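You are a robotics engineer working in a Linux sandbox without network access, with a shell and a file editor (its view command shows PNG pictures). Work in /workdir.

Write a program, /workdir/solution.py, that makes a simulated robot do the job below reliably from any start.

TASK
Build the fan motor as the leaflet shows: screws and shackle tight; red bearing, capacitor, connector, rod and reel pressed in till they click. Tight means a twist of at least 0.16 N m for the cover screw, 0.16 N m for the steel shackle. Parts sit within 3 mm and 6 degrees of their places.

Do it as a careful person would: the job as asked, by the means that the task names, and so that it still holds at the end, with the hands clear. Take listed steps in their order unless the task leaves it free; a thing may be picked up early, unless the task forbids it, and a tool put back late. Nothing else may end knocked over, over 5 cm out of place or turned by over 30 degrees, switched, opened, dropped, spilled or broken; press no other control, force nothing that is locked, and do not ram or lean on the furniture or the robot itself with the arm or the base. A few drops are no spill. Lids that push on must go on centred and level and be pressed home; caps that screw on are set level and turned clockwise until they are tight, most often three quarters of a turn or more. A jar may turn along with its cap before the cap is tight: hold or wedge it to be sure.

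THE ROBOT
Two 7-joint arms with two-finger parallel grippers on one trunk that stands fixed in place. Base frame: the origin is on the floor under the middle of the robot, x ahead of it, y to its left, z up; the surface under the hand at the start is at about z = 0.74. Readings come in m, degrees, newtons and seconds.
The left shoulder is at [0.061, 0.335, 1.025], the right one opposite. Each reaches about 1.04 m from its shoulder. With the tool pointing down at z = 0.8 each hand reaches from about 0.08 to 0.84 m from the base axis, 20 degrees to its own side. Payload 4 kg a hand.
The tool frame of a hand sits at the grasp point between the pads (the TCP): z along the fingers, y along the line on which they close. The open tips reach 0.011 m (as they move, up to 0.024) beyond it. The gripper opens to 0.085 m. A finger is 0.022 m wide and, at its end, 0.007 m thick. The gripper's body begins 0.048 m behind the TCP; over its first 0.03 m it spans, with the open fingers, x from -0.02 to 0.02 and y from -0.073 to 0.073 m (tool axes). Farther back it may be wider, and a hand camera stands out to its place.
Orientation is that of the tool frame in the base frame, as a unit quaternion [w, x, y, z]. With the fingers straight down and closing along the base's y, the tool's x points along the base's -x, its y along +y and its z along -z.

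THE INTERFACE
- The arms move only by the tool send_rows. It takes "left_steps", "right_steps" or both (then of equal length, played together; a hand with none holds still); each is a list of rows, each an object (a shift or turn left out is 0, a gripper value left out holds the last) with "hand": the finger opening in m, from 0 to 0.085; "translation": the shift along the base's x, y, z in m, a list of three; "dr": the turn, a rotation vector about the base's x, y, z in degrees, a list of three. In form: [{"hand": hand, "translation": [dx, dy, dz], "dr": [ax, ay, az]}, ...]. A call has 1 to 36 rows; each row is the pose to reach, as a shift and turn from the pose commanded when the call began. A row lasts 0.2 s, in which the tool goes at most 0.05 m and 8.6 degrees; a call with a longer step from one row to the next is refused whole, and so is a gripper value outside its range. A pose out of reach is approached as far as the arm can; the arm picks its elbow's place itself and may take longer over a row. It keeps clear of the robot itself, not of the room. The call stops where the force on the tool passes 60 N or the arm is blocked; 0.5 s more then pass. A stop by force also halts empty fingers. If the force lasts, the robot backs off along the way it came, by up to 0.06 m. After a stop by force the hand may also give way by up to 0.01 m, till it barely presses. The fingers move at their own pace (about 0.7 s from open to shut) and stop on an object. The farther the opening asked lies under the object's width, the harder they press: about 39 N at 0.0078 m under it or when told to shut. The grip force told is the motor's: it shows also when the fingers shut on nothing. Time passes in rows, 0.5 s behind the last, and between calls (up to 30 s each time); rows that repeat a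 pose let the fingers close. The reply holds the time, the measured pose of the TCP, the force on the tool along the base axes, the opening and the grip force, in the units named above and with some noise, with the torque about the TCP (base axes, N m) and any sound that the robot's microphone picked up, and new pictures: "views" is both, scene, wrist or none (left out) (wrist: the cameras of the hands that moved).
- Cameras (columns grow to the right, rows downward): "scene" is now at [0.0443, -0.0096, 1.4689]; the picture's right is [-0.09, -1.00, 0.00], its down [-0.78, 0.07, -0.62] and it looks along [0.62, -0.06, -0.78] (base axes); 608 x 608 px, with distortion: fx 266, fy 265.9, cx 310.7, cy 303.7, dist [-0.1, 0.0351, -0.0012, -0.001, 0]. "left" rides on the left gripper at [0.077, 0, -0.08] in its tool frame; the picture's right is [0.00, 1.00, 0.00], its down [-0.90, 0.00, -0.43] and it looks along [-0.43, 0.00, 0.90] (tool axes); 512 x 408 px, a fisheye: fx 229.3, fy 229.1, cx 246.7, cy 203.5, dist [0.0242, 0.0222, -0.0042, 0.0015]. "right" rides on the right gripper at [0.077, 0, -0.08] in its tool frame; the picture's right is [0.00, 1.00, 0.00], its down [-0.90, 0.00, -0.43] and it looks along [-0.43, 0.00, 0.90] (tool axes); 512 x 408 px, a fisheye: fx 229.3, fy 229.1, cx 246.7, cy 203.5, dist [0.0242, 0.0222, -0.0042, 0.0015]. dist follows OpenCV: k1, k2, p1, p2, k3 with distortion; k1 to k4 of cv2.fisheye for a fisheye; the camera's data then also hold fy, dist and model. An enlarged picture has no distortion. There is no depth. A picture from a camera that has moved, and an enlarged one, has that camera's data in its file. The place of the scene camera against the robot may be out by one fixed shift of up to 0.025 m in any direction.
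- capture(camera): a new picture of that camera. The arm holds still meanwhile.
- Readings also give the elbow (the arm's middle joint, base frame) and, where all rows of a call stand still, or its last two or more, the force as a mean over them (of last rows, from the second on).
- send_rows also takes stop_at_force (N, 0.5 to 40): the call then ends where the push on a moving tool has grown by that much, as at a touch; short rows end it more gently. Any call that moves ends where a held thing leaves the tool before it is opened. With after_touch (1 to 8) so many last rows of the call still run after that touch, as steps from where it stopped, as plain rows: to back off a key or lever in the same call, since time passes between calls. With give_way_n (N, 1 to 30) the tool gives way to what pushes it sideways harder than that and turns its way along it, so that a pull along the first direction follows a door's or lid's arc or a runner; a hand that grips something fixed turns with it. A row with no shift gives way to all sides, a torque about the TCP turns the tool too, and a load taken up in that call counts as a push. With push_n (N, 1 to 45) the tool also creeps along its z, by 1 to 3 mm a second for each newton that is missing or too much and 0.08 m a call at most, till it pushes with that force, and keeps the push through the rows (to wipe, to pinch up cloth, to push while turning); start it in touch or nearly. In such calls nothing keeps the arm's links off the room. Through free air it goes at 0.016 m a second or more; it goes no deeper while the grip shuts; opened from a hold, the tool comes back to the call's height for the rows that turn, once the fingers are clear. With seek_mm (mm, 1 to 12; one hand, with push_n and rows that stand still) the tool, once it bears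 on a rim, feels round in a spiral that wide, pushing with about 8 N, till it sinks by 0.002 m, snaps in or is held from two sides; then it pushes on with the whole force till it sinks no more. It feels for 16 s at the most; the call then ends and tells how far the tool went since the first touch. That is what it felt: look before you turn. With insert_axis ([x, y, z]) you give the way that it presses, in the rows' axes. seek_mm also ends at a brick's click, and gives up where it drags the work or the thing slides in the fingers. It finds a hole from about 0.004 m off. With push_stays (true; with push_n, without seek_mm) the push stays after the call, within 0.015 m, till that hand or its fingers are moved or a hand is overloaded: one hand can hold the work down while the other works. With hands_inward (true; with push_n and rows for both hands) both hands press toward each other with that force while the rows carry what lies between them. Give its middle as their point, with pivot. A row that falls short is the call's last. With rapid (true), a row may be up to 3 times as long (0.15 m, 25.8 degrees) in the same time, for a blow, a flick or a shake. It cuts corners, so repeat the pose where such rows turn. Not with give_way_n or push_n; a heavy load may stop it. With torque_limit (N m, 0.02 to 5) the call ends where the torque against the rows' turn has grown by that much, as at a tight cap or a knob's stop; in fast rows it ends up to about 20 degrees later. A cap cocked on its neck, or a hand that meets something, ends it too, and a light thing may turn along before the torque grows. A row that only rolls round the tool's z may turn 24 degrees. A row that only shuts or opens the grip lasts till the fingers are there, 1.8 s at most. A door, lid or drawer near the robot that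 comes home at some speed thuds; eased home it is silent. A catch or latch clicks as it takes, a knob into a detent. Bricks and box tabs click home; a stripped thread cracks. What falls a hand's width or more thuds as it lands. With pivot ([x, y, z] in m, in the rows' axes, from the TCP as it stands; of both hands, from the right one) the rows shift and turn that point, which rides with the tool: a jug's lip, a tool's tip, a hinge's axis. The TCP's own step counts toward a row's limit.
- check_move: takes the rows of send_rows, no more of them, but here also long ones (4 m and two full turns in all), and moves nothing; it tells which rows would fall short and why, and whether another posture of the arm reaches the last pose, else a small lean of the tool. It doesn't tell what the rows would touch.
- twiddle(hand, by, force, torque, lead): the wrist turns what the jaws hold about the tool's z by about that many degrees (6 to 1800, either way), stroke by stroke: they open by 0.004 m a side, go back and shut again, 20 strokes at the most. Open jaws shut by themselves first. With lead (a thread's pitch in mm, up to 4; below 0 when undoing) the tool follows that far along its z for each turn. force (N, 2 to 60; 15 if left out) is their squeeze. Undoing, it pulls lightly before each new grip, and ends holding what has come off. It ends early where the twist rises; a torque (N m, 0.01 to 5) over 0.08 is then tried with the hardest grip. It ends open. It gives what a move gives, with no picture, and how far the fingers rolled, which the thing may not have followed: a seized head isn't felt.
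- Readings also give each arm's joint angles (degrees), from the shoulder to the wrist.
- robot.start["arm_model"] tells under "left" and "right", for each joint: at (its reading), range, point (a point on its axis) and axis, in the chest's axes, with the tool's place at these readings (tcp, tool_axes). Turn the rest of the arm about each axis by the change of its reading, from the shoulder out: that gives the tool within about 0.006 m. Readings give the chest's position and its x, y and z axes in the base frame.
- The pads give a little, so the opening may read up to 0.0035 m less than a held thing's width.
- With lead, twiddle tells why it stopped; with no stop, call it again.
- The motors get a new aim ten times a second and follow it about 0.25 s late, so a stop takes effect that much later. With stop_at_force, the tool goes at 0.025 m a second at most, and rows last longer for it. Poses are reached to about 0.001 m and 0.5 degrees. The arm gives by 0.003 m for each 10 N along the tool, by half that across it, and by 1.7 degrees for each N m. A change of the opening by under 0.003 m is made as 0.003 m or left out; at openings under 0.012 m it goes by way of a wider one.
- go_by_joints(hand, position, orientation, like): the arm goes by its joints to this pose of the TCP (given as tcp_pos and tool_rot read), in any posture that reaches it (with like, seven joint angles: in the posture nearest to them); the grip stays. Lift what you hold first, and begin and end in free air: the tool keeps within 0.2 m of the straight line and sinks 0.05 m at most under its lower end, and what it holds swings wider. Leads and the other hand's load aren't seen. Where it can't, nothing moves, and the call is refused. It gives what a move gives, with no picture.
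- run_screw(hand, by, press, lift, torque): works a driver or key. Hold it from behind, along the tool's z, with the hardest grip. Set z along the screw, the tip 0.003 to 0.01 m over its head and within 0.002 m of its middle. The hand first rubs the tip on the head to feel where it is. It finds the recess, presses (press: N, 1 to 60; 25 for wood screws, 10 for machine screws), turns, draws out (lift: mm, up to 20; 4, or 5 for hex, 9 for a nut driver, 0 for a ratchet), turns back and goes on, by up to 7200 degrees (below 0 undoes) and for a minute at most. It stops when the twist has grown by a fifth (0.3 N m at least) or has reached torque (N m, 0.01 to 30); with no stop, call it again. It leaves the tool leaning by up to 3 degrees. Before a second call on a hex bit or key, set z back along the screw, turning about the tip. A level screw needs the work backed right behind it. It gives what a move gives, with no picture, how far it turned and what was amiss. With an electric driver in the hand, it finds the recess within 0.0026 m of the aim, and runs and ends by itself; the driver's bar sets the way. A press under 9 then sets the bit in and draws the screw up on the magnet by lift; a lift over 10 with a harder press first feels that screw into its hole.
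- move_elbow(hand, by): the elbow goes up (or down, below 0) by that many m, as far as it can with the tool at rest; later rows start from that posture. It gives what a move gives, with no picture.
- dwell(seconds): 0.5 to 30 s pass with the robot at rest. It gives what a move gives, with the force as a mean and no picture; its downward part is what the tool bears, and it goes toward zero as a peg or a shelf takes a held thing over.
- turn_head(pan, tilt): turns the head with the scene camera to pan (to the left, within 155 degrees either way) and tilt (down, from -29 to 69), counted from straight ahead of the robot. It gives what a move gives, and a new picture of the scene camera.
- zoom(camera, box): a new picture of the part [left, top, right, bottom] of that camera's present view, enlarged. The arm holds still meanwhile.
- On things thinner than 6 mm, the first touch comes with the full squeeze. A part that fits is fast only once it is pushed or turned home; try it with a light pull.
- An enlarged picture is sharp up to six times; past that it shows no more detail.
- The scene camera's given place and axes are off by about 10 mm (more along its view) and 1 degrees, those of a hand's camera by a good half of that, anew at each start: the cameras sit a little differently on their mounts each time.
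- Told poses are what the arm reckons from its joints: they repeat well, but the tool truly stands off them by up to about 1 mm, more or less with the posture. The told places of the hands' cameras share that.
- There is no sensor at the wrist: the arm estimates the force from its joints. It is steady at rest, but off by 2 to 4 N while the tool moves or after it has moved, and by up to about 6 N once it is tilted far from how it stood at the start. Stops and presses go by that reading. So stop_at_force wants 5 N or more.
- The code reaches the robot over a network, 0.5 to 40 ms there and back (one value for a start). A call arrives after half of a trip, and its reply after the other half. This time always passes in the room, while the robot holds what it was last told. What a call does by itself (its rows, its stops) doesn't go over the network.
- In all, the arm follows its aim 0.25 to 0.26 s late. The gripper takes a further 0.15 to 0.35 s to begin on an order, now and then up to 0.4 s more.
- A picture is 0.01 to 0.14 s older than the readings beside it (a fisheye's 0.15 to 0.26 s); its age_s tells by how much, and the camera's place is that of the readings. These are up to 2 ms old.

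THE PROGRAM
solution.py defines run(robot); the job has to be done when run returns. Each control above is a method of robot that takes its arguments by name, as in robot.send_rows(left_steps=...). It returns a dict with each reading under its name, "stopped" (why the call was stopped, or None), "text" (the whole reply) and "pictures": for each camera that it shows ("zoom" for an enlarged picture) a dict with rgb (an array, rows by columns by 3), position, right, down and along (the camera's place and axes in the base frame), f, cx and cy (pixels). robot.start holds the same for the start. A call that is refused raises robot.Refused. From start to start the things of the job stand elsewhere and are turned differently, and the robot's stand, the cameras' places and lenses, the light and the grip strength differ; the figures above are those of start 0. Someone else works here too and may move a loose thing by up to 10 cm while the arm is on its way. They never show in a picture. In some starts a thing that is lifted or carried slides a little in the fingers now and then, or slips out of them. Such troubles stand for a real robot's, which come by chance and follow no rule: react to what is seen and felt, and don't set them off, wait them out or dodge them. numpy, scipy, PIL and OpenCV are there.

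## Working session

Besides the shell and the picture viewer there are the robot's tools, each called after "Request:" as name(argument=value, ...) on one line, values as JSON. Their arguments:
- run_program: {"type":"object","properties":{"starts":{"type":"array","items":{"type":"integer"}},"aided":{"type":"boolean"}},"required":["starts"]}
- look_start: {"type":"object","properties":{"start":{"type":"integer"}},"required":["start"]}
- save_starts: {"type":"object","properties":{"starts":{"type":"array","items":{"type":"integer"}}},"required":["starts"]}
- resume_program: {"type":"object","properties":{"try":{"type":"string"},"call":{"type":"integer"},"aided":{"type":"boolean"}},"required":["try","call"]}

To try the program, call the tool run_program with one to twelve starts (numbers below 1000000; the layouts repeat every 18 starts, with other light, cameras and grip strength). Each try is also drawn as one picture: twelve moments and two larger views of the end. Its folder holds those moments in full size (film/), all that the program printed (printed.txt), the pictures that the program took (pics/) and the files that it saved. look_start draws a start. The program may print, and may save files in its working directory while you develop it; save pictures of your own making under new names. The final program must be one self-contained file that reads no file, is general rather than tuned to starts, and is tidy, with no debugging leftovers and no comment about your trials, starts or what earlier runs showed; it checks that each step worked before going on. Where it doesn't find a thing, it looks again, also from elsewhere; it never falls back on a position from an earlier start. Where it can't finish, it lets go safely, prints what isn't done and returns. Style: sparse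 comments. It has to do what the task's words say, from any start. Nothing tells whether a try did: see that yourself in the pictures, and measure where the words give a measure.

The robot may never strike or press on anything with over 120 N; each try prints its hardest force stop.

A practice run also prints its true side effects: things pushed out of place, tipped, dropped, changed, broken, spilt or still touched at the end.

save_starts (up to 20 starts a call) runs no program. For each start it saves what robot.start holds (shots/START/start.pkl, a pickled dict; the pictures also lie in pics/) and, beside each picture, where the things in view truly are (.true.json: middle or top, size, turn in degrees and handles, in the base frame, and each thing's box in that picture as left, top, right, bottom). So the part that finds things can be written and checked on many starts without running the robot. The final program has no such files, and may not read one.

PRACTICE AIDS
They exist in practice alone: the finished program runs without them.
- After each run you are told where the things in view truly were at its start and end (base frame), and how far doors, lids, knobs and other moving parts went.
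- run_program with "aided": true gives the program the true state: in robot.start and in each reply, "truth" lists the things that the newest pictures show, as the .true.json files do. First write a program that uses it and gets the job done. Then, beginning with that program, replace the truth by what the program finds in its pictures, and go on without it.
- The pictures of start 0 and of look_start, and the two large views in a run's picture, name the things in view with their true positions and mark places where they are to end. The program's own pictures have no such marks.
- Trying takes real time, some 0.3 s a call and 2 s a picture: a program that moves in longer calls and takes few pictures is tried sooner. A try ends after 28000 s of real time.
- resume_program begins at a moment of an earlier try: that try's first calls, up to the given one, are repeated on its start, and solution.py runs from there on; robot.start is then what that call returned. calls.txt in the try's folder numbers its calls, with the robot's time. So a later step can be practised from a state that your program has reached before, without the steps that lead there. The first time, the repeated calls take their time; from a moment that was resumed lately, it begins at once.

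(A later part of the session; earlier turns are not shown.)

```bash
cd /workdir; cat src/j_job.py
```

```text
# ---------------------------------------------------------------- the job

# Seats are poses on the host. Entries are heights over the seat at which a part meets a narrow fit; it may be let
# go as high as drop, and a part that clicks in stands as high as proud before that.
Step = namedtuple("Step", "name host seats entries drop proud", defaults=(0, 0))
SCREW_TRAVEL, SHACKLE_TRAVEL = 5, 5
LOWER_STEPS = [
    Step("red bearing", "base", [Pose(4 * Z)], (5,), drop=3.2, proud=3),
    Step("ring", "base", [Pose(22 * Z)], (7,), drop=5),
    Step("stator", "base", [Pose(5.5 * Z)], (16, 8.5)),
    Step("spacer", "stator", [Pose(34.4 * Z)], (60,)),
    Step("blue bearing", "stator", [Pose(42.4 * Z)], (52,)),
    Step("cover", "base", [Pose(29 * Z)], (10, 1)),
    *(Step(name, "cover", EARS, (7,), drop=0.5) for name in SCREWS),
]
UPPER_STEPS = [
    Step("bracket", "stator", [Pose(53.5 * Z)], (41,)),
    *(Step(name, "bracket", [Pose((0, POCKETS[name], 9.3))], (4,), proud=2) for name in ("connector", "capacitor")),
    Step("rod", "stator", [Pose(73 * Z)], (21.5,), proud=5),
    Step("canopy", "rod", [Pose(-14.5 * Z)], (97,), drop=26),
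    Step("shackle", "rod", [Pose(125.5 * Z)], (13,), proud=SHACKLE_TRAVEL),
    Step("reel", "shackle", [Pose((-18, 0, 39.5), ON_SIDE)], (28,), proud=3),
]
STEPS = {step.name: step for step in LOWER_STEPS + UPPER_STEPS}
TIGHT = 0.3  # the growth of the torque at which a stroke ends, in newton metres


def misfit(name, pose, seat):
    """How far a part is from a seat, in shares of what may pass."""
    shift = pose(SHAPES[name].middle) - seat(SHAPES[name].middle)
    tilt = min(angle(pose.R[:, 2], way * seat.R[:, 2]) for way in ((1, -1) if name == "reel" else (1,)))
    count = len(SYMMETRIES[name])
    spin = abs(wrap(pose.yaw - seat.yaw, 360 / count)) if count < 24 and name != "shackle" else 0
    limits = {"cover": (3.8, 2, 4, 1.5, 0.9), "ring": (3.2, 2.2, 4, 3.5, 5), **dict.fromkeys(SCREWS, (3, 1.7, 8, 15, 5))}
    limits = limits.get(name, (4, 2.5, 4, 9 if SHAPES[name].radius < 25 else 5, 5))
    return max(np.divide((norm(flat(shift)), shift[2], -shift[2], tilt, spin), limits))


class Job(Hands):
    def __init__(self, robot):
        super().__init__(robot)
        self.home, self.presses = set(), Counter()
        self.untight, self.driver_rest, self.driver_grasp = list(SCREWS), None, None

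    def seats(self, step):
        seats = [self.places[step.host] @ seat for seat in step.seats]
        return [seat for seat in seats if step.name not in SCREWS
                or all(norm(seat.p - self.places[name].p) > 20 for name in SCREWS if name in self.mounted)]

    def attempt(self, what, action, tries):
        """Repeats an action till it reports that it is done, emptying the hands after each mishap."""
        for _ in range(tries):
            checkpoint(self, what)  #dev
            try:
                if action():
                    return
            except Trouble as trouble:
                print(f"{what}: {trouble}")
                log("TROUBLE", what, trouble)  #dev
                self.clear_hands()
        raise Trouble(f"{what} did not succeed")

    def clear_hands(self, keep_driver=True):
        for arm in sorted(self.arms, key=lambda arm: arm.load is not None):
            for _ in range(2):
                with contextlib.suppress(Trouble):
                    self.recover(arm, keep_driver)
                    if self.other(arm).load:
                        self.park(arm)
                    break

    def mount(self, step):
        """Takes a part one move nearer to its seat; True once it is seen to sit there."""
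        name = step.name
        if len(self.failed[name]) % 4 == 3:
            self.places.pop(name, None)
        self.locate(name, self.seats(step), step.host)
        arm = self.arm_for(self.places[name](SHAPES[name].middle))
        home = name in self.home or not step.proud
        pose = self.places[name] - (0 if home else step.proud / 2) * Z
        seat = min(self.seats(step), key=lambda seat: misfit(name, pose, seat))
        log("misfit", name, misfit(name, pose, seat), pose.p - seat.p, pose.tilt, pose.yaw - seat.yaw, home)  #dev
        in_place = misfit(name, pose, seat) <= (1.5 if name in self.home else 1)
        if in_place and home:
            self.places[name] = Pose(seat.p, turn(Z, pose.yaw)) if name in ("cover", "bracket", "shackle") else seat
            self.mounted.append(name)
            return True
        self.home.discard(name)
        clicks = self.clicks()
        if not in_place or name == "shackle":
            handicaps = [0.6 * (other is not arm) for other in self.arms]
            plan = self.plan_move(name, self.seats(step), step.drop, step.entries[0], handicaps)
            log("plan", plan.name, plan.arm.side, plan.final, plan.width, plan.grasp.p, (plan.start @ plan.grasp).R[:, 2], *([(plan.target @ plan.grasp).R[:, 2], plan.target.p] if plan.target else ["ROUGH"]))  #dev
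            arm = plan.arm
            self.pick(plan)
            if not plan.final:
                self.relay(plan)
                return False
            if not in_place:
                self.lift(arm)
                clicks = self.clicks()
                seat = self.insert(arm, step, self.places[step.host].inv() @ plan.target)
            if name == "shackle":
                self.screw_on_shackle(arm)
                self.home.add(name)
                return False
            self.release(arm, seat)
        if step.proud and self.clicks() == clicks:
            self.press(arm, name, seat)
            self.presses[name] += 1
        if self.clicks() > clicks or self.presses[name] > 2:
            self.home.add(name)
        return False

    def clicks(self):
        return sum(arm.clicks for arm in self.arms)

    def insert(self, arm, step, on_host):
        """Lowers the load into a seat on its host, and returns that seat."""
        shape = SHAPES[step.name]
        large = shape.radius > 55 and step.name != "rod"
        for _ in range(3):
            seat, ground = self.places[step.host] @ on_host, self.bench.relief()
            tool = seat @ arm.load.pose.inv()
            aside = -0.9 * shape.high[1] * large * flat(tool.R[:, 0])
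            over = 18 + max(step.entries[0], *(-ground.widened(6).gap(seat(shape.skin) + shift) for shift in (aside, 0)))
            self.travel(arm, tool + aside + over * Z)
            self.measure_motor(arm)
            if step.host != "cover" and (step.host != "base" or not large):
                middle = (self.places[step.host] @ on_host)(shape.middle)
                self.measure(arm, step.host, np.r_[middle[:2], self.bench.relief().widened(6).at(middle)], 32)
            self.gauge(arm)
            if (self.lower_screw(arm, on_host) if step.name in SCREWS
                    else self.lower(arm, step, self.places[step.host] @ on_host @ arm.load.pose.inv(), over)):
                return self.places[step.host] @ on_host
            arm.move(arm.aim.at_height(tool.p[2] + over), step=15)
        raise Trouble(f"the {step.name} does not go into its place")

    def lower(self, arm, step, tool, over):
        hand_down = -clearance(self.bench.relief(FLANKED.get(step.name)), tool.R, tool.p, arm.load.width, 0.5)[0]
        if hand_down > step.drop + 1.5:
            raise Trouble(f"the fingers are in the way of the {step.name}")
        end, enough = max(hand_down - 0.5, -3), max(hand_down * (step.drop > 1), step.proud, 0) + 1.8
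        arm.move(tool + over * Z, tool + (step.entries[0] + 6) * Z, step=15)
        for entry, below in zip(step.entries, step.entries[1:] + (None,)):
            arm.settle(tool + (entry + 3) * Z)
            log("  settled", arm.pose.p - tool.p, rotvec(arm.pose.R @ tool.R.T), *told(self, step.name, arm.pose @ arm.load.pose, step.host))  #dev
            height, limit = (end, enough) if below is None else (below + 3, below + 4.5)
            for force, seek in ((7, 0), (11, 0), (0, 3), (11, 0), (0, 2), (11, 0)):
                if force:
                    arm.feel(arm.aim.at_height(tool.p[2] + height), force)
                else:
                    reply = arm.send([arm.aim] * 4, push_n=12, seek_mm=seek, insert_axis=[0, 0, -1])
                    log("  seek", reply["text"].split("\n")[0], reply["stopped"])  #dev
                log("  lowered", force, arm.pose.p - tool.p, height, limit, arm.read("wrist_force"))  #dev
                if not self.holds(arm):
                    raise Trouble(f"the {step.name} has left the fingers")
                if arm.pose.p[2] - tool.p[2] < limit:
                    break
            else:
                return False
        if step.proud and hand_down < -1 and step.name != "shackle":
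            touching = arm.aim
            arm.push(24)
            log("  pushed", arm.pose.p - tool.p, arm.read("wrist_force"), arm.clicks)  #dev
            arm.move(touching.at_height(arm.pose.p[2] - 1), step=3)
        return True

    def sound_ear(self, arm, on_cover, along):
        """Touches an ear beside its hole with the screw's foot, which tells how far that is from the camera."""
        seat, load = self.places["cover"] @ on_cover + 6 * along, arm.load
        arm.move(seat @ load.pose.inv() + 22 * Z, seat @ load.pose.inv() + 12 * Z, step=15)
        arm.feel(seat @ load.pose.inv() + 2 * Z)
        high, ray = arm.pose(load.pose.p)[2] - seat.p[2] - 7, load.pose.p - arm.camera.p
        log("  sounded", high, arm.read("wrist_force"), *told(self, load.name, arm.pose @ load.pose))  #dev
        arm.move(arm.aim + 5 * Z)
        held = load.pose - ray * np.clip(high, -3.5, 3.5) * (abs(high) < 4.3) / min(arm.pose.R[2] @ ray, -0.4 * norm(ray))
        arm.load = load._replace(pose=held, pictured=held)

    def lower_screw(self, arm, on_cover):
        name, ground, cover = arm.load.name, self.bench.relief(), self.places["cover"]
        out = unit(flat(cover(on_cover.p) - cover.p))
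        along, skewed = np.cross(Z, out), EAR_RADIUS * np.radians(wrap(self.places["base"].yaw - cover.yaw, 120))

        def hand_down(seat):
            tool = cover @ seat @ arm.load.pose.inv()
            return -clearance(ground, tool.R, tool.p, arm.load.width, 2)[0] if arm.strain(tool.R, tool.p) < 9 else np.inf

        spun = [(on_cover @ Pose(R=turn(Z, a)), abs(a) / 45) for a in spread(*range(10, 91, 10))]
        on_cover = min(spun, key=lambda option: max(hand_down(option[0]), 0.7) + option[1])[0]
        enough = max(hand_down(on_cover), 1.4) + 0.5
        if enough > 5:
            raise Trouble("the fingers are in the way of the screw")
        self.sound_ear(arm, on_cover, along)
        arm.settle(cover @ on_cover @ arm.load.pose.inv() + 15 * Z)
        self.gauge(arm)
        self.measure(arm, "cover", cover(on_cover.p) + 7 * Z, 14)
        tool = self.places["cover"] @ on_cover @ arm.load.pose.inv()
        arm.settle(tool + 9.5 * Z, lift=0.5)
        hops = [a * along + b * out for a in spread(0.9, 1.8) for b in spread(0.8)]
        for hop in hops[:1] + sorted(hops[1:], key=lambda hop: norm(hop - skewed * along))[:9]:
            if hop.any():
                arm.move(arm.aim.at_height(tool.p[2] + 4.7), tool + hop + 4.7 * Z, tool + hop + 4.3 * Z)
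            for force in (7, 11):
                arm.feel(arm.aim.at_height(tool.p[2] - 1.5), force)
                height = arm.pose.p[2] - tool.p[2]
                log("  hop", hop @ along, hop @ out, skewed, arm.pose.p - tool.p, enough, arm.read("wrist_force"))  #dev
                if height < enough:
                    self.home |= {name} if height < 1.9 else set()
                    return True
            if height > 5.5:
                break
        return False

    def press(self, arm, name, seat):
        """Presses a part home with the shut fingers."""
        top = np.r_[seat(SHAPES[name].middle)[:2], seat(SHAPES[name].corners)[:, 2].max()]
        ground, clicks = self.bench.relief(name), self.clicks()
        tools = [Pose(top + finger_tip(0) * Z, tool_turn(tool_yaw(arm.aim.R) + a)) for a in spread(*range(15, 181, 15))]
        tool = next((q for q in tools if clearance(ground, q.R, q.p, 0, 0, slack=2)[0] > 2 and arm.reaches([q])), None)
        if tool is None:
            raise Trouble(f"the fingers cannot press the {name}")
        self.travel(arm, tool + 14 * Z, 0)
        arm.settle(tool + 9 * Z)
        arm.feel(tool - 3 * Z)
        log("  on top", arm.pose.p - tool.p)  #dev
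        for force in (25, 42):
            arm.push(force)
            log("  pressed", arm.pose.p - tool.p, arm.read("wrist_force"), self.clicks() - clicks)  #dev
            if self.clicks() > clicks:
                break
        arm.move(tool, tool + 45 * Z, step=20)
        arm.grip(50)

    # ------------------------------------------------------------ the shackle

    def hold_rod(self, arm):
        """Takes the rod from the side, below the other hand, so that it cannot turn."""
        rod = self.places["rod"]
        turns = [tool_turn(-arm.sign * a, turn(Z, -arm.sign * a) @ unit((1, 0, -dip))) for a in range(30, 121, 15) for dip in (0.2, 0.35)]
        tools = sorted((Pose(rod(93 * Z) - 10 * R[:, 2], R) for R in turns), key=lambda q: arm.strain(q.R, q.p) - q.R[2, 2])
        for tool in tools:
            back = tool.R[:, 2]
            if arm.reaches([Pose(tool.p - 170 * back, arm.park.R).at_height(1060), tool - 170 * back, tool]):
                break
        else:
            raise Trouble("the other hand does not reach the rod")
        arm.move(Pose(tool.p - 170 * back, arm.park.R).at_height(1060), tool - 170 * back, tool - 70 * back, width=50)
        view = self.sight(arm, "rod", rod(100 * Z), 40)
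        tool += refine([view], SHAPES["rod"], rod, 4, (1e3, 1e3, 1e3, 0.1, 0.1, 1e3)).p - rod.p
        arm.move(tool, step=20)
        arm.settle(tool)
        arm.grip(0)
        log("  rod held", arm.width, arm.read("wrist_force"), back, arm.read("joint angles"))  #dev

    def wind_shackle(self, arm):
        """Turns the shackle clockwise, with a new grip after each stroke, till the torque ends two in a row."""
        start = arm.pose @ arm.load.pose
        axis, width, stops = start.p, arm.load.width, 0
        for _ in range(16):
            by = np.clip(arm.roll + 125, 8, 270)
            rows = [arm.aim.turned(turn(Z, -a), axis) - (0.8 + 1.75 * a / 360) * Z for a in np.linspace(0, by, int(by / 8) + 2)]
            stopped = arm.send(rows + rows[-1:], torque_limit=0.9 * TIGHT)["stopped"]
            log("  stroke", by, (arm.pose @ arm.load.pose).p - start.p, stopped and stopped[:40], arm.read("wrist_force"), arm.read("torque")[2], arm.roll, *told(self, "shackle", arm.pose @ arm.load.pose))  #dev
            stops = stops + 1 if "torque" in (stopped or "") else 0
            if stops == 2:
                return
            held = arm.pose + flat(axis - arm.pose(arm.load.pose.p))
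            arm.send([held], 56)
            if arm.roll < -55:
                arm.send([held.turned(turn(Z, a), axis) for a in np.linspace(7.5, 180, 24)])
            arm.grip(0)
            if not width - 3.6 < arm.width < width + 3:
                raise Trouble("the shackle has left the stud")
        raise Trouble("the shackle does not get tight")

    def screw_on_shackle(self, arm):
        holder = self.other(arm)
        try:
            self.hold_rod(holder)
            self.wind_shackle(arm)
        finally:
            if not holder.parked:
                holder.grip(50)
                holder.move(holder.aim - 170 * holder.aim.R[:, 2])
                holder.move(Pose(holder.aim.p, holder.park.R).at_height(1060), holder.park)
            self.release(arm)

    # ------------------------------------------------------------ the screws

    def hand_over(self, giver, toward, grasp=None):
        """Passes the screwdriver to the other hand, which takes it with this grasp or else from behind."""
        taker, shape, axis = self.other(giver), SHAPES["driver"], unit((0, toward, 1))
        R = tool_turn(90 * toward, axis * (1, 1, -1)) @ GRASPS["driver"].R[0].T
        planned = Pose(self.bench.board((-40, -170 * toward, 230)) - 124 * axis, R)
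        grasp = grasp or Pose(180 * Z, R.T @ tool_turn(180, -axis))
        self.travel(giver, planned @ giver.load.pose.inv())
        driver, R = giver.pose @ giver.load.pose, R @ grasp.R
        tool = planned @ grasp + driver(grasp.p[2] * Z) - planned(grasp.p[2] * Z)
        for back, reach in ((130, 0), (55, 5), (15, 2)):
            taker.move(tool - back * R[:, 2], width=56)
            if not reach:
                continue
            view = taker.view(driver(140 * Z), 60).around(driver(140 * Z), 120, [giver.pose(hand_triangles(giver.width))])
            found = refine([view], shape, driver, reach, (0.3, 0.3, 1e3, 0.1, 0.1, 3), driver.R, 9)
            log("  handover", found(grasp.p) - driver(grasp.p), support([view], shape, found))  #dev
            keep("handover", view, [("driver", found)], before=driver)  #dev
            tool += found(grasp.p[2] * Z) - driver(grasp.p[2] * Z)
            driver = found
        taker.settle(tool)
        taker.grip(0)
        log("  taken", taker.width, taker.read("wrist_force"), giver.read("wrist_force"))  #dev
        if not 22 < taker.width < 36 or not self.holds(giver):
            raise Trouble("the other hand missed the screwdriver")
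        giver.grip(56)
        held = taker.pose.inv() @ driver
        giver.load, taker.load = None, Load("driver", taker.width, held, held)
        giver.move(giver.aim - 110 * giver.aim.R[:, 2])
        giver.move(Pose(giver.aim.p, tool_turn(tool_yaw(giver.aim.R))) + 60 * giver.sign * Y, giver.park)
        return taker

    def aim_driver(self, arm, name):
        """Finds the driver's tip, by a touch on the cover and by sight, and returns the middle of the screw's head."""
        cover = self.places["cover"]
        head = self.places[name](SHAPES[name].high[2] * Z)
        R = tool_turn(bearing_of(head - arm.shoulder) + 180)
        plain = cover.p + 46 * turn(Z, 15) @ unit(flat(head - cover.p)) + 24.2 * Z
        self.travel(arm, arm.eased(Pose(plain + 16 * Z - R @ arm.load.pose.p, R), plain + 16 * Z))
        if not self.holds(arm) or arm.feel(arm.aim - 32 * Z) < 1:
            raise Trouble("the screwdriver is not where it was in the fingers")
        held = arm.load.pose @ Pose((plain[2] - arm.pose(arm.load.pose.p)[2]) * Z)
        log("  sounded", held.p - arm.load.pose.p, arm.read("wrist_force"))  #dev
        arm.move(arm.aim + 7 * Z)
        view = arm.view(arm.pose(held(8 * Z)), 26)
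        held = arm.pose.inv() @ fit_driver(view, arm.pose @ held, arm.pose.p)
        arm.load = arm.load._replace(pose=held, pictured=held)
        log("  tip", held.p)  #dev
        keep("tip", view, [("driver", arm.pose @ held)])  #dev
        arm.move(arm.eased(Pose(head + 24 * Z - R @ held.p, R), head + 24 * Z))
        self.measure_motor(arm)
        self.measure(arm, name, self.places[name](14 * Z), 20)
        return self.places[name](SHAPES[name].high[2] * Z)

    def drive(self, arm, name):
        """Turns a screw in till the torque ends two strokes in a row; False if the bit needs setting in anew."""
        head = self.aim_driver(arm, name)
        tip, upright = arm.load.pose.p, swing(arm.load.pose.R[:, 2], -Z)
        first = tool_yaw(arm.pose.R) + 136 - arm.roll
        level = self.places["cover"].p[2] + EARS[0].p[2] + SHAPES[name].high[2]

        def at(turned, z):
            R, point = tool_turn(first - turned) @ upright, np.r_[head[:2], z]
            return arm.eased(Pose(point - R @ tip, R), point)

        arm.move(at(0, level + 8))
        arm.settle(at(0, head[2] + 3))
        arm.feel(at(0, level - 9), 6)
        depths, start, stops = [arm.pose(tip)[2]], 0, 0
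        log("  on head", arm.pose(tip) - head, depths[0] - level, arm.roll, arm.read("wrist_force"))  #dev
        arm.move(arm.aim + 4 * Z)
        arm.settle(at(0, depths[0] + 3), lift=0.5)
        while stops < 2 and (len(depths) < 5 or stops or depths[-1] < depths[-4] - 0.6):
            z = min(depths) - (5.5 if depths[1:] else 7)
            arm.send([at(start, z + above) for above in (5, 2.5, 0, 0)])
            stroke = np.linspace(start, 272.4, int((272.4 - start) / 8.4) + 2)[1:]
            stopped = arm.send([at(a, z - 0.002 * (a - start)) for a in stroke], torque_limit=TIGHT)["stopped"]
            turned = wrap(first - tool_yaw(arm.pose.R @ upright.T) - 135) + 135
            log("  stroke", arm.pose(tip) - head, arm.pose(tip)[2] - level, turned, arm.read("wrist_force"), arm.read("torque")[2], arm.roll, stopped and stopped[:60], *told(self, name, self.places[name])[-1:])  #dev
            if arm.pose(tip)[2] < max(z + 1, level - 12) or not self.holds(arm):
                break
            depths.append(arm.pose(tip)[2])
            stops = stops + 1 if "torque" in (stopped or "") else 0
            start, above = (turned + 8) % 90 - 10, depths[-1] + 6
            back = np.linspace(turned - 1, start, int((turned - start) / 8.4) + 2)
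            arm.send([at(turned - 1, above - 3)] + [at(a, above) for a in back])
        arm.move(arm.aim + 25 * Z, step=15)
        sunk = np.clip(level - min(depths) - 2.5, 0, SCREW_TRAVEL)
        self.places[name] = self.places[name].at_height(level - SHAPES[name].high[2] - sunk)
        log("  driven", stops, min(depths) - level)  #dev
        return stops == 2 and sunk > SCREW_TRAVEL - 1.7

    def take_driver(self):
        """Picks the screwdriver up from the side, with a hand whose fellow reaches all the screws."""
        self.locate("driver")
        rest = self.driver_rest or levelled("driver", self.places["driver"])
        hovering = np.array([self.places["cover"](ear.p) + 200 * Z for ear in EARS])
        handicaps = [30 * (self.other(arm).posture(DOWN, hovering).distance.max() > 745) for arm in self.arms]
        plan = self.plan_move("driver", [rest], 0, 0, handicaps)
        log("plan driver", plan.arm.side, plan.final, handicaps, (plan.start @ plan.grasp).R[:, 2])  #dev
        self.pick(plan)
        self.driver_rest, self.driver_grasp = rest, plan.grasp
        if not plan.final:
            self.relay(plan)
            raise Trouble("the screwdriver needs another grip")
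        self.lift(plan.arm)
        return plan.arm

    def holder(self):
        return next((arm for arm in self.arms if arm.load), None)

    def drive_screws(self):
        arm = self.holder() or self.take_driver()
        if not arm.holds_from_behind:
            arm = self.hand_over(arm, -arm.sign)
        for name in list(self.untight):
            if any(self.drive(arm, name) for _ in range(4)):
                self.untight.remove(name)
        return True

    def stow_driver(self):
        """Takes the screwdriver one move nearer to where it lay; True once it is seen there."""
        arm, rest = self.holder(), self.driver_rest
        if arm is None:
            self.locate("driver")
            pose, middle = self.places["driver"], SHAPES["driver"].middle
            if norm(pose(middle) - rest(middle)) < 25 and angle(pose.R[:, 2], rest.R[:, 2]) < 14:
                return True
            arm = self.take_driver()
        if arm.holds_from_behind:
            arm = self.hand_over(arm, arm.sign, self.driver_grasp)
        self.put_down(arm, rest)
        return False

    def fit(self, steps):
        for step in steps:
            if step.name not in self.mounted:
                self.attempt(f"fitting the {step.name}", lambda: self.mount(step), 14)

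    def build(self):
        self.begin()
        for _ in range(3):
            self.fit(LOWER_STEPS)
            try:
                self.attempt("tightening the screws", self.drive_screws, 5)
            finally:
                if self.driver_rest:
                    self.attempt("laying the screwdriver back", self.stow_driver, 7)
            if not self.untight:
                return self.fit(UPPER_STEPS)
            self.mounted = [name for name in self.mounted if name not in self.untight]
            self.home -= set(self.untight)
        raise Trouble("the screws do not get tight")


def run(robot):
    job = Job(robot)
    try:
        job.build()
        print("The fan motor is built.")
    except Trouble as trouble:
        missing = [name for name in STEPS if name not in job.mounted]
        print(f"Giving up: {trouble}. Not fitted: {', '.join(missing)}. Not tight: {', '.join(job.untight) or 'nothing'}.")
    if job.bench:
        job.clear_hands(keep_driver=False)
        for arm in job.arms:
            with contextlib.suppress(Trouble):
                job.park(arm)
```

```bash
cd /workdir; cat src/i_hands.py src/d_arm.py
```

```text
# ---------------------------------------------------------------- picking up and putting down

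# Poses in the tool's frame: the one believed, and the one that the picture gave when it was last taken.
Load = namedtuple("Load", "name width pose pictured")


def fit_held(view, name, expected, tool, width, search):
    """The pose of a thing between the pads, where it may have turned a little and sunk."""
    if name in SCREWS:
        return fit_held_screw(view, expected, tool)
    shape, pads = SHAPES[name], tool((finger_tip(width) - 4) * Z)
    apt = np.array([4 if name == "ring" else 1.2, 2.5 if name in ("stator", "rod") else 5, 4, 0.7, 0.4, 3])
    firm, pivot = 0.25 / (apt * np.repeat([np.radians(shape.radius), 1], 3)) ** 2, expected.inv()(pads)

    def merit(pose, slack):
        change = np.r_[rotvec(pose.R @ expected.R.T) @ tool.R, (pose(pivot) - pads) @ tool.R]
        return support([view], shape, pose, slack) - 0.02 * np.log1p((change / apt) ** 2).sum()

    starts = [expected]
    if search:
        turns = [np.eye(3)] + [turn(tool.R[:, k], a * apt[k]) for k in range(3) for a in spread(0.6, 1.2, 2, 3)[1:]]
        slid = [expected.turned(R, pads) - down * Z for R in turns for down in (0, 2, 4.5, 7, 10)]
        starts += sorted(slid, key=lambda pose: -merit(pose, 1))[:4]
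    fits = [refine([view], shape, pose, 1.5 if search else 0.6, firm, tool.R, 7, expected, pivot) for pose in starts]
    return max(fits, key=lambda pose: merit(pose, 0.3))


def fit_held_screw(view, expected, tool):
    """The pose of a screw between the pads, where it turns easily; its height is kept."""
    shape, head, across = SHAPES["screw"], 13.5 * Z, tool.R[:, 1]
    skew = np.cross(across, expected.R[:, 2])
    if norm(skew) > 0.7:
        turns = [turn(across, a) @ turn(skew, b) for a in range(-36, 37, 3) for b in spread(4, 8, 12)]
    else:
        turns = [turn(tool.R[:, 0], a) @ turn(tool.R[:, 2], b) for a, b in itertools.product(spread(5, 10, 15), repeat=2)]

    def merit(pose):
        change = np.r_[angle(pose.R[:, 2], expected.R[:, 2]), (pose(head) - expected(head)) @ tool.R]
        return support([view], shape, pose) - 0.02 * np.log1p((change / (6, 1, 0.6, 2)) ** 2).sum()

    swept = sweep(view, shape, [expected.turned(R, expected(head)) for R in turns], 3.5, 0.2)
    starts = [expected] + [pose for _, pose in swept[:12]]
    firm = (0.002, 0.002, 0.002, 0.01, 0.01, 0.5)
    return max((refine([view], shape, pose, 0.7, firm, rounds=5, pivot=head) for pose in starts), key=merit)


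def fit_driver(view, expected, grip):
    """The pose of the screwdriver, turned about the grip so that the wings of its bit match a picture."""
    shape = SHAPES["bit"]
    spun = [expected @ Pose(R=turn(Z, a)) for a in range(0, 90, 6)]
    fits = [refine([view], shape, pose, 0.6, (0.3, 0.3, 0, 0, 0, 1e3), pivot=4 * Z)
            for _, pose in sweep(view, shape, spun, 10, 0.2)[:5]]
    tip = max(fits, key=lambda pose: support([view], shape, pose)).p
    return expected.turned(swing(expected.p - grip, tip - grip), grip)


def widest_play(ground, name, tool, width, most):
    """How far each finger can open beyond a thing, with some room to spare."""
    for play in np.arange(most, 3, -1.5):
        if clearance(ground, tool.R, tool.p, width, play, slack=2)[0] > floor_margin(name) - 1:
            return play
    return 3


class Hands(Workshop):
    def plan_move(self, name, seats, drop, entry, handicaps):
        """The next move toward a seat, which may be that of a neighbour that is in the way."""
        planner = Planner(self.arms, self.bench, name, seats, drop, handicaps, self.failed[name])
        plan = planner.plan(self.make_ready, entry)
        if plan:
            return plan
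        sites = np.array([self.places[name].p, self.places["base"].p, seats[0].p])

        def away(point):
            return np.linalg.norm((sites - point)[:, :2], axis=1).min()

        near = [other for other in self.loose() if other in self.places and other not in (name, "driver")]
        for other in sorted(near, key=lambda other: away(self.places[other].p) - SHAPES[other].radius)[:4]:
            if Planner(self.arms, self.bench, name, seats, drop, without=other).next_move():
                self.locate(other)
                places = free_places(self.bench.relief(), self.bench.board, min(SHAPES[other].radius, 35), 9)
                rests = [Pose(place) for place in sorted(places, key=away)[-2:]]
                plan = rests and Planner(self.arms, self.bench, other, rests, 0).plan(self.make_ready, 0)
                if plan:
                    return plan._replace(final=False)
        return planner.rough_plan(self.make_ready)

    def recheck(self, arm, name, pose):
        """The pose of a thing right under the hand, if it is still there."""
        shape, point = SHAPES[name], pose(SHAPES[name].middle)
        if hidden(pose(shape.skin[::6]), arm.pose(arm.camera.p), np.concatenate(self.bench.triangles(name))).mean() > 0.85:
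            return pose
        piece = self.finder.piece(arm.view(point, min(shape.radius + 14, 115)), name, point, 12)
        slid = [found for _, found in sweep(piece, shape, [pose], 5, np.clip(shape.radius / 25, 0.4, 1))]
        fits = [refine([piece], shape, start, 1.8, (1e3, 1e3, 0.01, 0, 0, 1e3)) for start in [pose] + slid]
        score, found = max(((likeness(piece, name, fit), fit) for fit in fits), key=lambda f: f[0])
        log("  recheck", name, score, found.p - pose.p)  #dev
        keep("recheck", piece, [(name, found)], before=pose)  #dev
        if score < 0.8 * LIKELY:
            raise Trouble(f"the {name} is no longer where it was")
        self.places[name] = found
        return found

    def pick(self, plan):
        arm, name, ground = plan.arm, plan.name, self.bench.relief(plan.name)
        tool = plan.start @ plan.grasp
        room = clearance(ground, tool.R, tool.p, plan.width, 3)[0]
        self.failed[name].append(tool.R)
        self.travel(arm, way_in(tool, 45), plan.width + 2 * widest_play(ground, name, tool, plan.width, 9))
        pose = self.recheck(arm, name, plan.start)
        tool = pose @ plan.grasp
        arm.move(way_in(tool, 40))
        if all(arm.feel(way_in(tool, 3), force) > 2.5 for force in (7, 10)):
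            raise Trouble(f"the fingers met something on the way to the {name}")
        arm.settle(way_in(tool, 2.5), lift=0.4)
        if room < 1.2:
            touched = arm.feel(tool - 4 * Z, 6) > 0.9
            higher = (arm.pose.p[2] - tool.p[2] + room) * touched
            log("  touch", higher, room, arm.read("wrist_force"))  #dev
            arm.move(arm.aim.at_height(tool.p[2] + higher + 1.0 - room))
            pose = self.recheck(arm, name, pose)
            arm.settle(pose @ plan.grasp + (np.clip(higher, -2.5, 2.5) + 0.5 - room) * Z, lift=0)
        else:
            arm.move(tool)
        self.close_on(arm, name, plan.width, pose)
        self.failed[name].clear()

    def lift(self, arm):
        arm.move(way_in(arm.aim, 30), step=15)

    def close_on(self, arm, name, width, pose):
        """Grips a thing and measures how it sits between the pads."""
        shape = SHAPES[name]
        arm.grip(0)
        log("  grip", name, arm.width, width, arm.pose.p, arm.pose.R[:, 2], *told(self, name, pose))  #dev
        if not width - 3.6 < arm.width < width + (4 if name == "ring" else 1.8):
            raise Trouble(f"the fingers did not close on the {name}")
        del self.places[name]
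        view = self.sight(arm, name, pose(shape.middle), min(shape.radius + 10, 100))
        pose = refine([view], shape, pose, 2, (0.3, 0.3, 0.01, 0, 0, 100))
        pictured = fit_held(view, name, pose, arm.pose, width, False)
        pose = pictured if name in SCREWS else pose
        arm.load = Load(name, width, arm.pose.inv() @ pose, arm.pose.inv() @ pictured)
        log("  held", arm.load.pose(shape.middle), arm.load.pictured(shape.middle), pose.tilt, support([view], shape, pictured))  #dev
        keep("held", view, [(name, pose)])  #dev

    def holds(self, arm):
        return arm.load is not None and arm.width > arm.load.width - 4.5

    def gauge(self, arm):
        """Notes how far the load has slid in the fingers."""
        load, tool = arm.load, arm.pose
        if not self.holds(arm):
            raise Trouble(f"the {load.name} has left the fingers")
        shape, expected = SHAPES[load.name], tool @ load.pictured
        view = arm.view(expected(shape.middle), min(shape.radius + 16, 100))
        found = fit_held(view, load.name, expected, tool, load.width, True)
        shift = np.linalg.norm(view.project(found(shape.skin)) - view.project(expected(shape.skin)), axis=1)
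        shift = shift.mean() / view.scale(found.p)
        log("  gauge", shift, tool.inv()(found(shape.middle)) - load.pictured(shape.middle), rotvec(tool.R.T @ found.R @ load.pictured.R.T), support([view], shape, found), arm.width)  #dev
        keep("gauge", view, [(load.name, found)], before=expected)  #dev
        if shift > 0.15 or load.name in SCREWS:
            pictured = tool.inv() @ found
            arm.load = load._replace(pose=pictured @ load.pictured.inv() @ load.pose, pictured=pictured)
        log("  in hand", *told(self, load.name, arm.pose @ arm.load.pose))  #dev

    def release(self, arm, lands=None):
        load, ground = arm.load, self.bench.relief()
        arm.grip(load.width + 2 * widest_play(ground, load.name, arm.pose + 2 * Z, load.width, 6))
        self.places[load.name], arm.load = lands or arm.pose @ load.pose, None
        arm.move(way_in(arm.aim, 45), step=20)

    def put_down(self, arm, target):
        self.travel(arm, target @ arm.load.pose.inv() + 25 * Z)
        self.gauge(arm)
        tool = target @ arm.load.pose.inv()
        arm.move(tool + 12 * Z)
        arm.feel(tool - 3 * Z, 6)
        arm.move(arm.aim + 0.6 * Z)
        log("  put", (arm.pose @ arm.load.pose).p - target.p)  #dev
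        self.release(arm, target)

    def relay(self, plan):
        """Puts the load where the next grasp gets at it."""
        self.lift(plan.arm)
        if plan.target:
            self.put_down(plan.arm, plan.target)
        else:
            self.lay_aside(plan.arm)

    def lay_aside(self, arm):
        """Puts the load down on a free place; what would stand on end is leant over."""
        load, ground, options = arm.load, self.bench.relief(), []
        shape = SHAPES[load.name]
        on_end = arm.holds_from_behind or load.name in SCREWS and (arm.pose @ load.pose).tilt > 150
        places = free_places(ground, self.bench.board, min(shape.radius, 80), 3)
        for place, yaw, lean in itertools.product(places, range(-180, 180, 30), (-60, 60) if on_end else (0,)):
            target = Pose(R=turn(Z, yaw) @ arm.pose.R @ turn(Y, lean) @ load.pose.R)
            target += place - target(shape.middle)
            target -= ground.gap(target(shape.skin)) * Z
            tool = target @ load.pose.inv()
            hand_down = max(-clearance(ground, tool.R, tool.p, load.width, 3)[0], 0)
            options.append((arm.strain(tool.R, tool.p) + abs(yaw) / 60 + hand_down, target + hand_down * Z))
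        for cost, target in sorted(options, key=lambda option: option[0])[:5]:
            if cost < 25 and arm.reaches([target @ load.pose.inv()]):
                return self.put_down(arm, target)
        arm.feel(arm.aim - 170 * Z)
        self.release(arm)

    def recover(self, arm, keep_driver):
        """Empties a hand without dropping anything and lifts it clear."""
        arm.aim = arm.pose
        if arm.load and not self.holds(arm):
            shape, last = SHAPES[arm.load.name], arm.pose @ arm.load.pose
            self.places[arm.load.name] = self.bench.relief().rest(shape, last.R, last(shape.middle))
            arm.load = None
        if arm.load:
            self.lift(arm)
            if not (keep_driver and arm.holds_from_behind):
                self.lay_aside(arm)
        elif not arm.parked and arm.aim.p[2] < 1080:
            if arm.read("grasp_force") > 5 and arm.width > 2:
                arm.grip(arm.width + 10)
            arm.move(arm.aim - 60 * arm.aim.R[:, 2] if arm.aim.R[2, 2] > -0.45 else way_in(arm.aim, 30), step=20)
# ---------------------------------------------------------------- arms

class Trouble(Exception):
    """A step did not work."""


DOWN = np.diag([-1.0, 1.0, -1.0])
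UPPER_ARM, FOREARM, WRIST_TO_TCP = 421.0, 314.0, 309.5
GIVE = 0.3  # millimetres a newton
Posture = namedtuple("Posture", "elbow wrist distance bend roll")


def tool_turn(yaw, pointing=-Z):
    return swing(-Z, pointing) @ turn(Z, yaw) @ DOWN


def tool_yaw(R):
    return bearing_of((swing(R[:, 2], -Z) @ R @ DOWN)[:, 0])


def between(start, goal, by, count):
    """Poses from start to goal, turning by that much about the vertical."""
    yaw = tool_yaw(start.R)
    return [Pose(start.p + share * (goal.p - start.p),
                 tool_turn(yaw + share * by, start.R[:, 2] + share * (goal.R[:, 2] - start.R[:, 2])))
            for share in np.linspace(0, 1, count + 1)]


def lens_matrix(lens):
    return np.array([[lens["f"], 0, lens["cx"]], [0, lens.get("fy", lens["f"]), lens["cy"]], [0, 0, 1]])


def window(lens, local, radius):
    """The box of a camera's picture that holds a ball, given in the camera's frame."""
    middle, half = local[:2] / local[2], radius / local[2] * np.hypot(1, local[:2] / local[2])
    rim = np.c_[middle + half * np.array([(-1, 0), (0, -1), (1, 0), (0, 1)]), np.ones(4)]
    project = cv2.fisheye.projectPoints if lens.get("model") == "fisheye" else cv2.projectPoints
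    pixels = project(rim[None], np.zeros(3), np.zeros(3), lens_matrix(lens), np.array(lens.get("dist", np.zeros(4)), float))[0]
    size = np.array(lens["rgb"].shape[1::-1])
    corners = np.clip(pixels.reshape(4, 2)[[0, 1, 2, 3], [0, 1, 0, 1]], 0, np.tile(size, 2))
    if local[2] < 10 or min(corners[2:] - corners[:2]) < 12:
        raise Trouble("the place is out of the camera's view")
    return [int(round(c)) for c in corners]


class Arm:
    def __init__(self, robot, side, readings):
        self.robot, self.side, self.readings = robot, side, readings
        self.sign = 1 if side == "left" else -1
        self.lens = robot.start["pictures"][side]
        self.lens_pose = self.pose.inv() @ View(self.lens).told
        self.mount, self.tint = Pose(), 0
        self.aim = self.pose
        self.clicks = 0
        self.load = None
        model = robot.start["arm_model"][side]
        self.shoulder = (np.array(model["point"][1]) + robot.start["chest position"]) * 1000
        self.roll_sign = -np.sign(np.dot(model["axis"][6], model["tool_axes"][2]))
        self.room = 450
        self.park = Pose((330, 450 * self.sign, 1080), tool_turn(180 + 30 * self.sign))

    def read(self, name):
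        return np.array(self.readings[f"{self.side}_{name}"], float)

    @property
    def pose(self):
        return Pose(self.read("tcp_pos") * 1000, Rotation.from_quat(np.roll(self.read("tool_rot"), -1)).as_matrix())

    @property
    def width(self):
        return float(self.read("gripper_width")) * 1000

    @property
    def roll(self):
        """The last joint's angle, counted like the tool's yaw."""
        return self.roll_sign * self.read("joint angles")[6]

    @property
    def parked(self):
        return norm(self.aim.p - self.park.p) < 20

    @property
    def holds_from_behind(self):
        return self.load is not None and self.load.name == "driver" and self.load.pose.R[2, 2] < -0.7

    @property
    def camera(self):
        """The camera's pose in the tool's frame."""
        return self.lens_pose @ self.mount

    def call(self, name, **arguments):
        try:
            reply = getattr(self.robot, name)(**arguments)
        except self.robot.Refused as refusal:
            raise Trouble(f"{name} was refused: {refusal}")
        self.readings.update(reply)
        log_call(self, name, arguments, reply)  #dev
        heard = " ".join(line for line in reply["text"].splitlines() if line.startswith("heard"))
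        self.clicks += heard.count("snap") + heard.count("click") - heard.count("pop")
        return reply

    def posture(self, R, p):
        """The arm with its elbow up, for poses of the tool."""
        wrist = p - WRIST_TO_TCP * R[..., 2]
        distance = np.linalg.norm(wrist - self.shoulder, axis=-1, keepdims=True)
        along = (wrist - self.shoulder) / distance
        out = (UPPER_ARM ** 2 - FOREARM ** 2 + distance ** 2) / (2 * distance)
        up = np.sqrt(np.maximum(UPPER_ARM ** 2 - out ** 2, 0)) * unit(Z - along * along[..., 2:])
        elbow = self.shoulder + out * along + up
        x, y, z = np.moveaxis(np.einsum("...i,...ij->...j", unit(wrist - elbow), R), -1, 0)
        return Posture(elbow, wrist, distance[..., 0], np.degrees(np.arccos(np.clip(z, -1, 1))), np.degrees(np.arctan2(y, x)))

    def strain(self, R, p):
        """How awkward tool poses are for this arm; infinite if out of reach."""
        _, wrist, distance, bend, roll = self.posture(R, p)
        reached = (distance > 262) & (distance < 720) & (bend > 10) & (bend < 110) & (abs(roll) < 155)
        reached &= (-250 < self.sign * wrist[..., 1]) & (self.sign * wrist[..., 1] < self.room)
        strain = (roll / 125) ** 4 + ((distance - 490) / 210) ** 6 + (bend / 105) ** 8 + (np.maximum(30 - bend, 0) / 7) ** 2
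        return np.where(reached, strain, np.inf)

    def eased(self, pose, pivot):
        """The pose, leant about a point if the arm is too short for it."""
        _, wrist, distance, *_ = self.posture(pose.R, pose.p)
        nearer = wrist + 1.08 * max(distance - 720, 0) * unit(flat(self.shoulder - wrist))
        return pose.turned(swing(wrist - pivot, nearer - pivot), pivot)

    def raise_elbow(self):
        """The elbow drifts sideways as the hand turns; on top it is clear of the room."""
        if norm(self.read("elbow") * 1000 - self.posture(self.pose.R, self.pose.p).elbow) > 55:
            self.call("move_elbow", hand=self.side, by=0.3)

    def unflip(self):
        """A way that passes close by the wrist's straight posture can leave it bent the other way."""
        if self.read("joint angles")[5] < 0:
            self.send(between(self.aim, self.aim.at_height(1080), 0, 12)[1:])
            rotation = Rotation.from_matrix(tool_turn(180 - 14 * self.sign))
            self.call("go_by_joints", hand=self.side, position=[0.4, 0.25 * self.sign, 1.1],
                      orientation=np.roll(rotation.as_quat(), 1).tolist(), like=[0, 0, 0, 100, 0, 80, 0])
            self.aim = self.pose
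            log("unflipped", self.read("joint angles"))  #dev

    def route(self, goals, step=45, swivel=7.5, start=None):
        """Poses through the goals, turning the way round that the wrist allows."""
        poses, at = [], start or self.aim
        roll = self.posture(at.R, at.p).roll
        if start is None:
            roll = self.roll + wrap(roll - self.roll)
        for goal in goals:
            by = wrap(tool_yaw(goal.R) - tool_yaw(at.R))
            roll += wrap(np.diff([self.posture(q.R, q.p).roll for q in between(at, goal, by, 8)])).sum()
            if abs(roll) > 180 and abs(by) > 25 or abs(roll) > 215:
                by, roll = by + wrap(roll) - roll, wrap(roll)
            samples = between(at, goal, by, 12)
            turning = 12 * max(norm(rotvec(b.R @ a.R.T)) for a, b in zip(samples, samples[1:]))
            poses += between(at, goal, by, int(np.ceil(max(norm(goal.p - at.p) / step, turning / swivel, 1))))[1:]
            at = goal
        return poses

    def rows(self, poses, width=None):
        hand = {} if width is None else {"hand": float(np.clip(width, 0, 85)) / 1000}
        return {self.side + "_steps": [{"translation": ((q.p - self.aim.p) / 1000).tolist(),
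                                        "dr": rotvec(q.R @ self.aim.R.T).tolist(), **hand} for q in poses]}

    def reaches(self, goals):
        try:
            return "every row is in reach" in self.call("check_move", **self.rows(self.route(goals, 400, 50)))["text"]
        except Trouble:
            return False

    def send(self, poses, width=None, **options):
        reply = self.call("send_rows", **self.rows(poses, width), **options)
        astray = norm(self.pose.p - poses[-1].p) > 15 or norm(rotvec(self.pose.R @ poses[-1].R.T)) > 6
        self.aim = self.pose if reply["stopped"] or astray else poses[-1]
        if "push_n" in options:
            self.aim = self.pose - GIVE * max(self.read("wrist_force")[2], 0) * Z
        return reply

    def move(self, *goals, width=None, step=45):
        far = norm(goals[-1].p - self.aim.p) > 10
        for corners in (goals, goals[-1:]):
            poses = self.route(corners, step) + [goals[-1]]
            drift = np.cumsum([angle(a.R[:, 2], b.R[:, 2]) / 27 + norm(rotvec(b.R @ a.R.T)) / 150 + 1 / 32
                               for a, b in zip([self.aim] + poses, poses)])
            for _, stage in itertools.groupby(zip(drift.astype(int), poses), key=lambda pair: pair[0]):
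                first, *rest = (pose for _, pose in stage)
                stopped = self.send(self.route([first], 49, 8.4) + rest, width)["stopped"]
                if stopped:
                    raise Trouble(f"the {self.side} arm stopped: {stopped}")
                if drift[-1] > 0.6:
                    self.raise_elbow()
            if not far or norm(self.pose.p - goals[-1].p) < 3:
                return
            log("    off", self.pose.p - goals[-1].p)  #dev
            self.aim = self.pose
        if norm(self.pose.p - goals[-1].p) > 8:
            raise Trouble(f"the {self.side} arm fell short")

    def feel(self, goal, force=7):
        """Moves slowly toward a pose till the hand touches something; returns the way that is left."""
        self.send((self.route([goal], 5) + [goal])[:36], stop_at_force=force)
        return norm(goal.p - self.pose.p)

    def push(self, force):
        """Pushes straight down from a touch. The arm gives outward under a load, which the rows make up for."""
        way = GIVE * Z + 0.13 * unit(flat(self.aim.p - self.shoulder))
        for _ in range(3):
            missing, clicks = force - self.read("wrist_force")[2], self.clicks
            if missing > 2:
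                self.send([self.aim - share * missing * way for share in (0.3, 0.6, 0.8, 1, 1, 1)])
            if self.clicks != clicks:
                break

    def settle(self, goal, lift=1.0):
        """Reaches a pose closely: a fading sway frees the joints from sticking."""
        for _ in range(3):
            fading = [goal.turned(turn(Z, 0.4 * a), goal.p) + np.multiply((1, 1, lift), a)
                      for a in (1.6, -1.3, 1, -0.75, 0.5, -0.25, 0, 0)]
            self.send(self.route([goal], 20)[:-1] + fading)
            self.aim = self.pose
            if norm(self.pose.p - goal.p) < 0.35:
                break

    def grip(self, width):
        self.send([self.aim], width)

    def seeing(self, eye, R):
        """The tool's pose that puts the camera at a point."""
        return Pose(eye - R @ self.camera.p, R)

    def view(self, point, radius):
        local = (self.pose @ self.camera).inv()(point)
        reply = self.call("zoom", camera=self.side, box=window(self.lens, local, radius))
        return View(reply["pictures"]["zoom"], self.mount, self.pose(hand_triangles(self.width)), self.tint)
```

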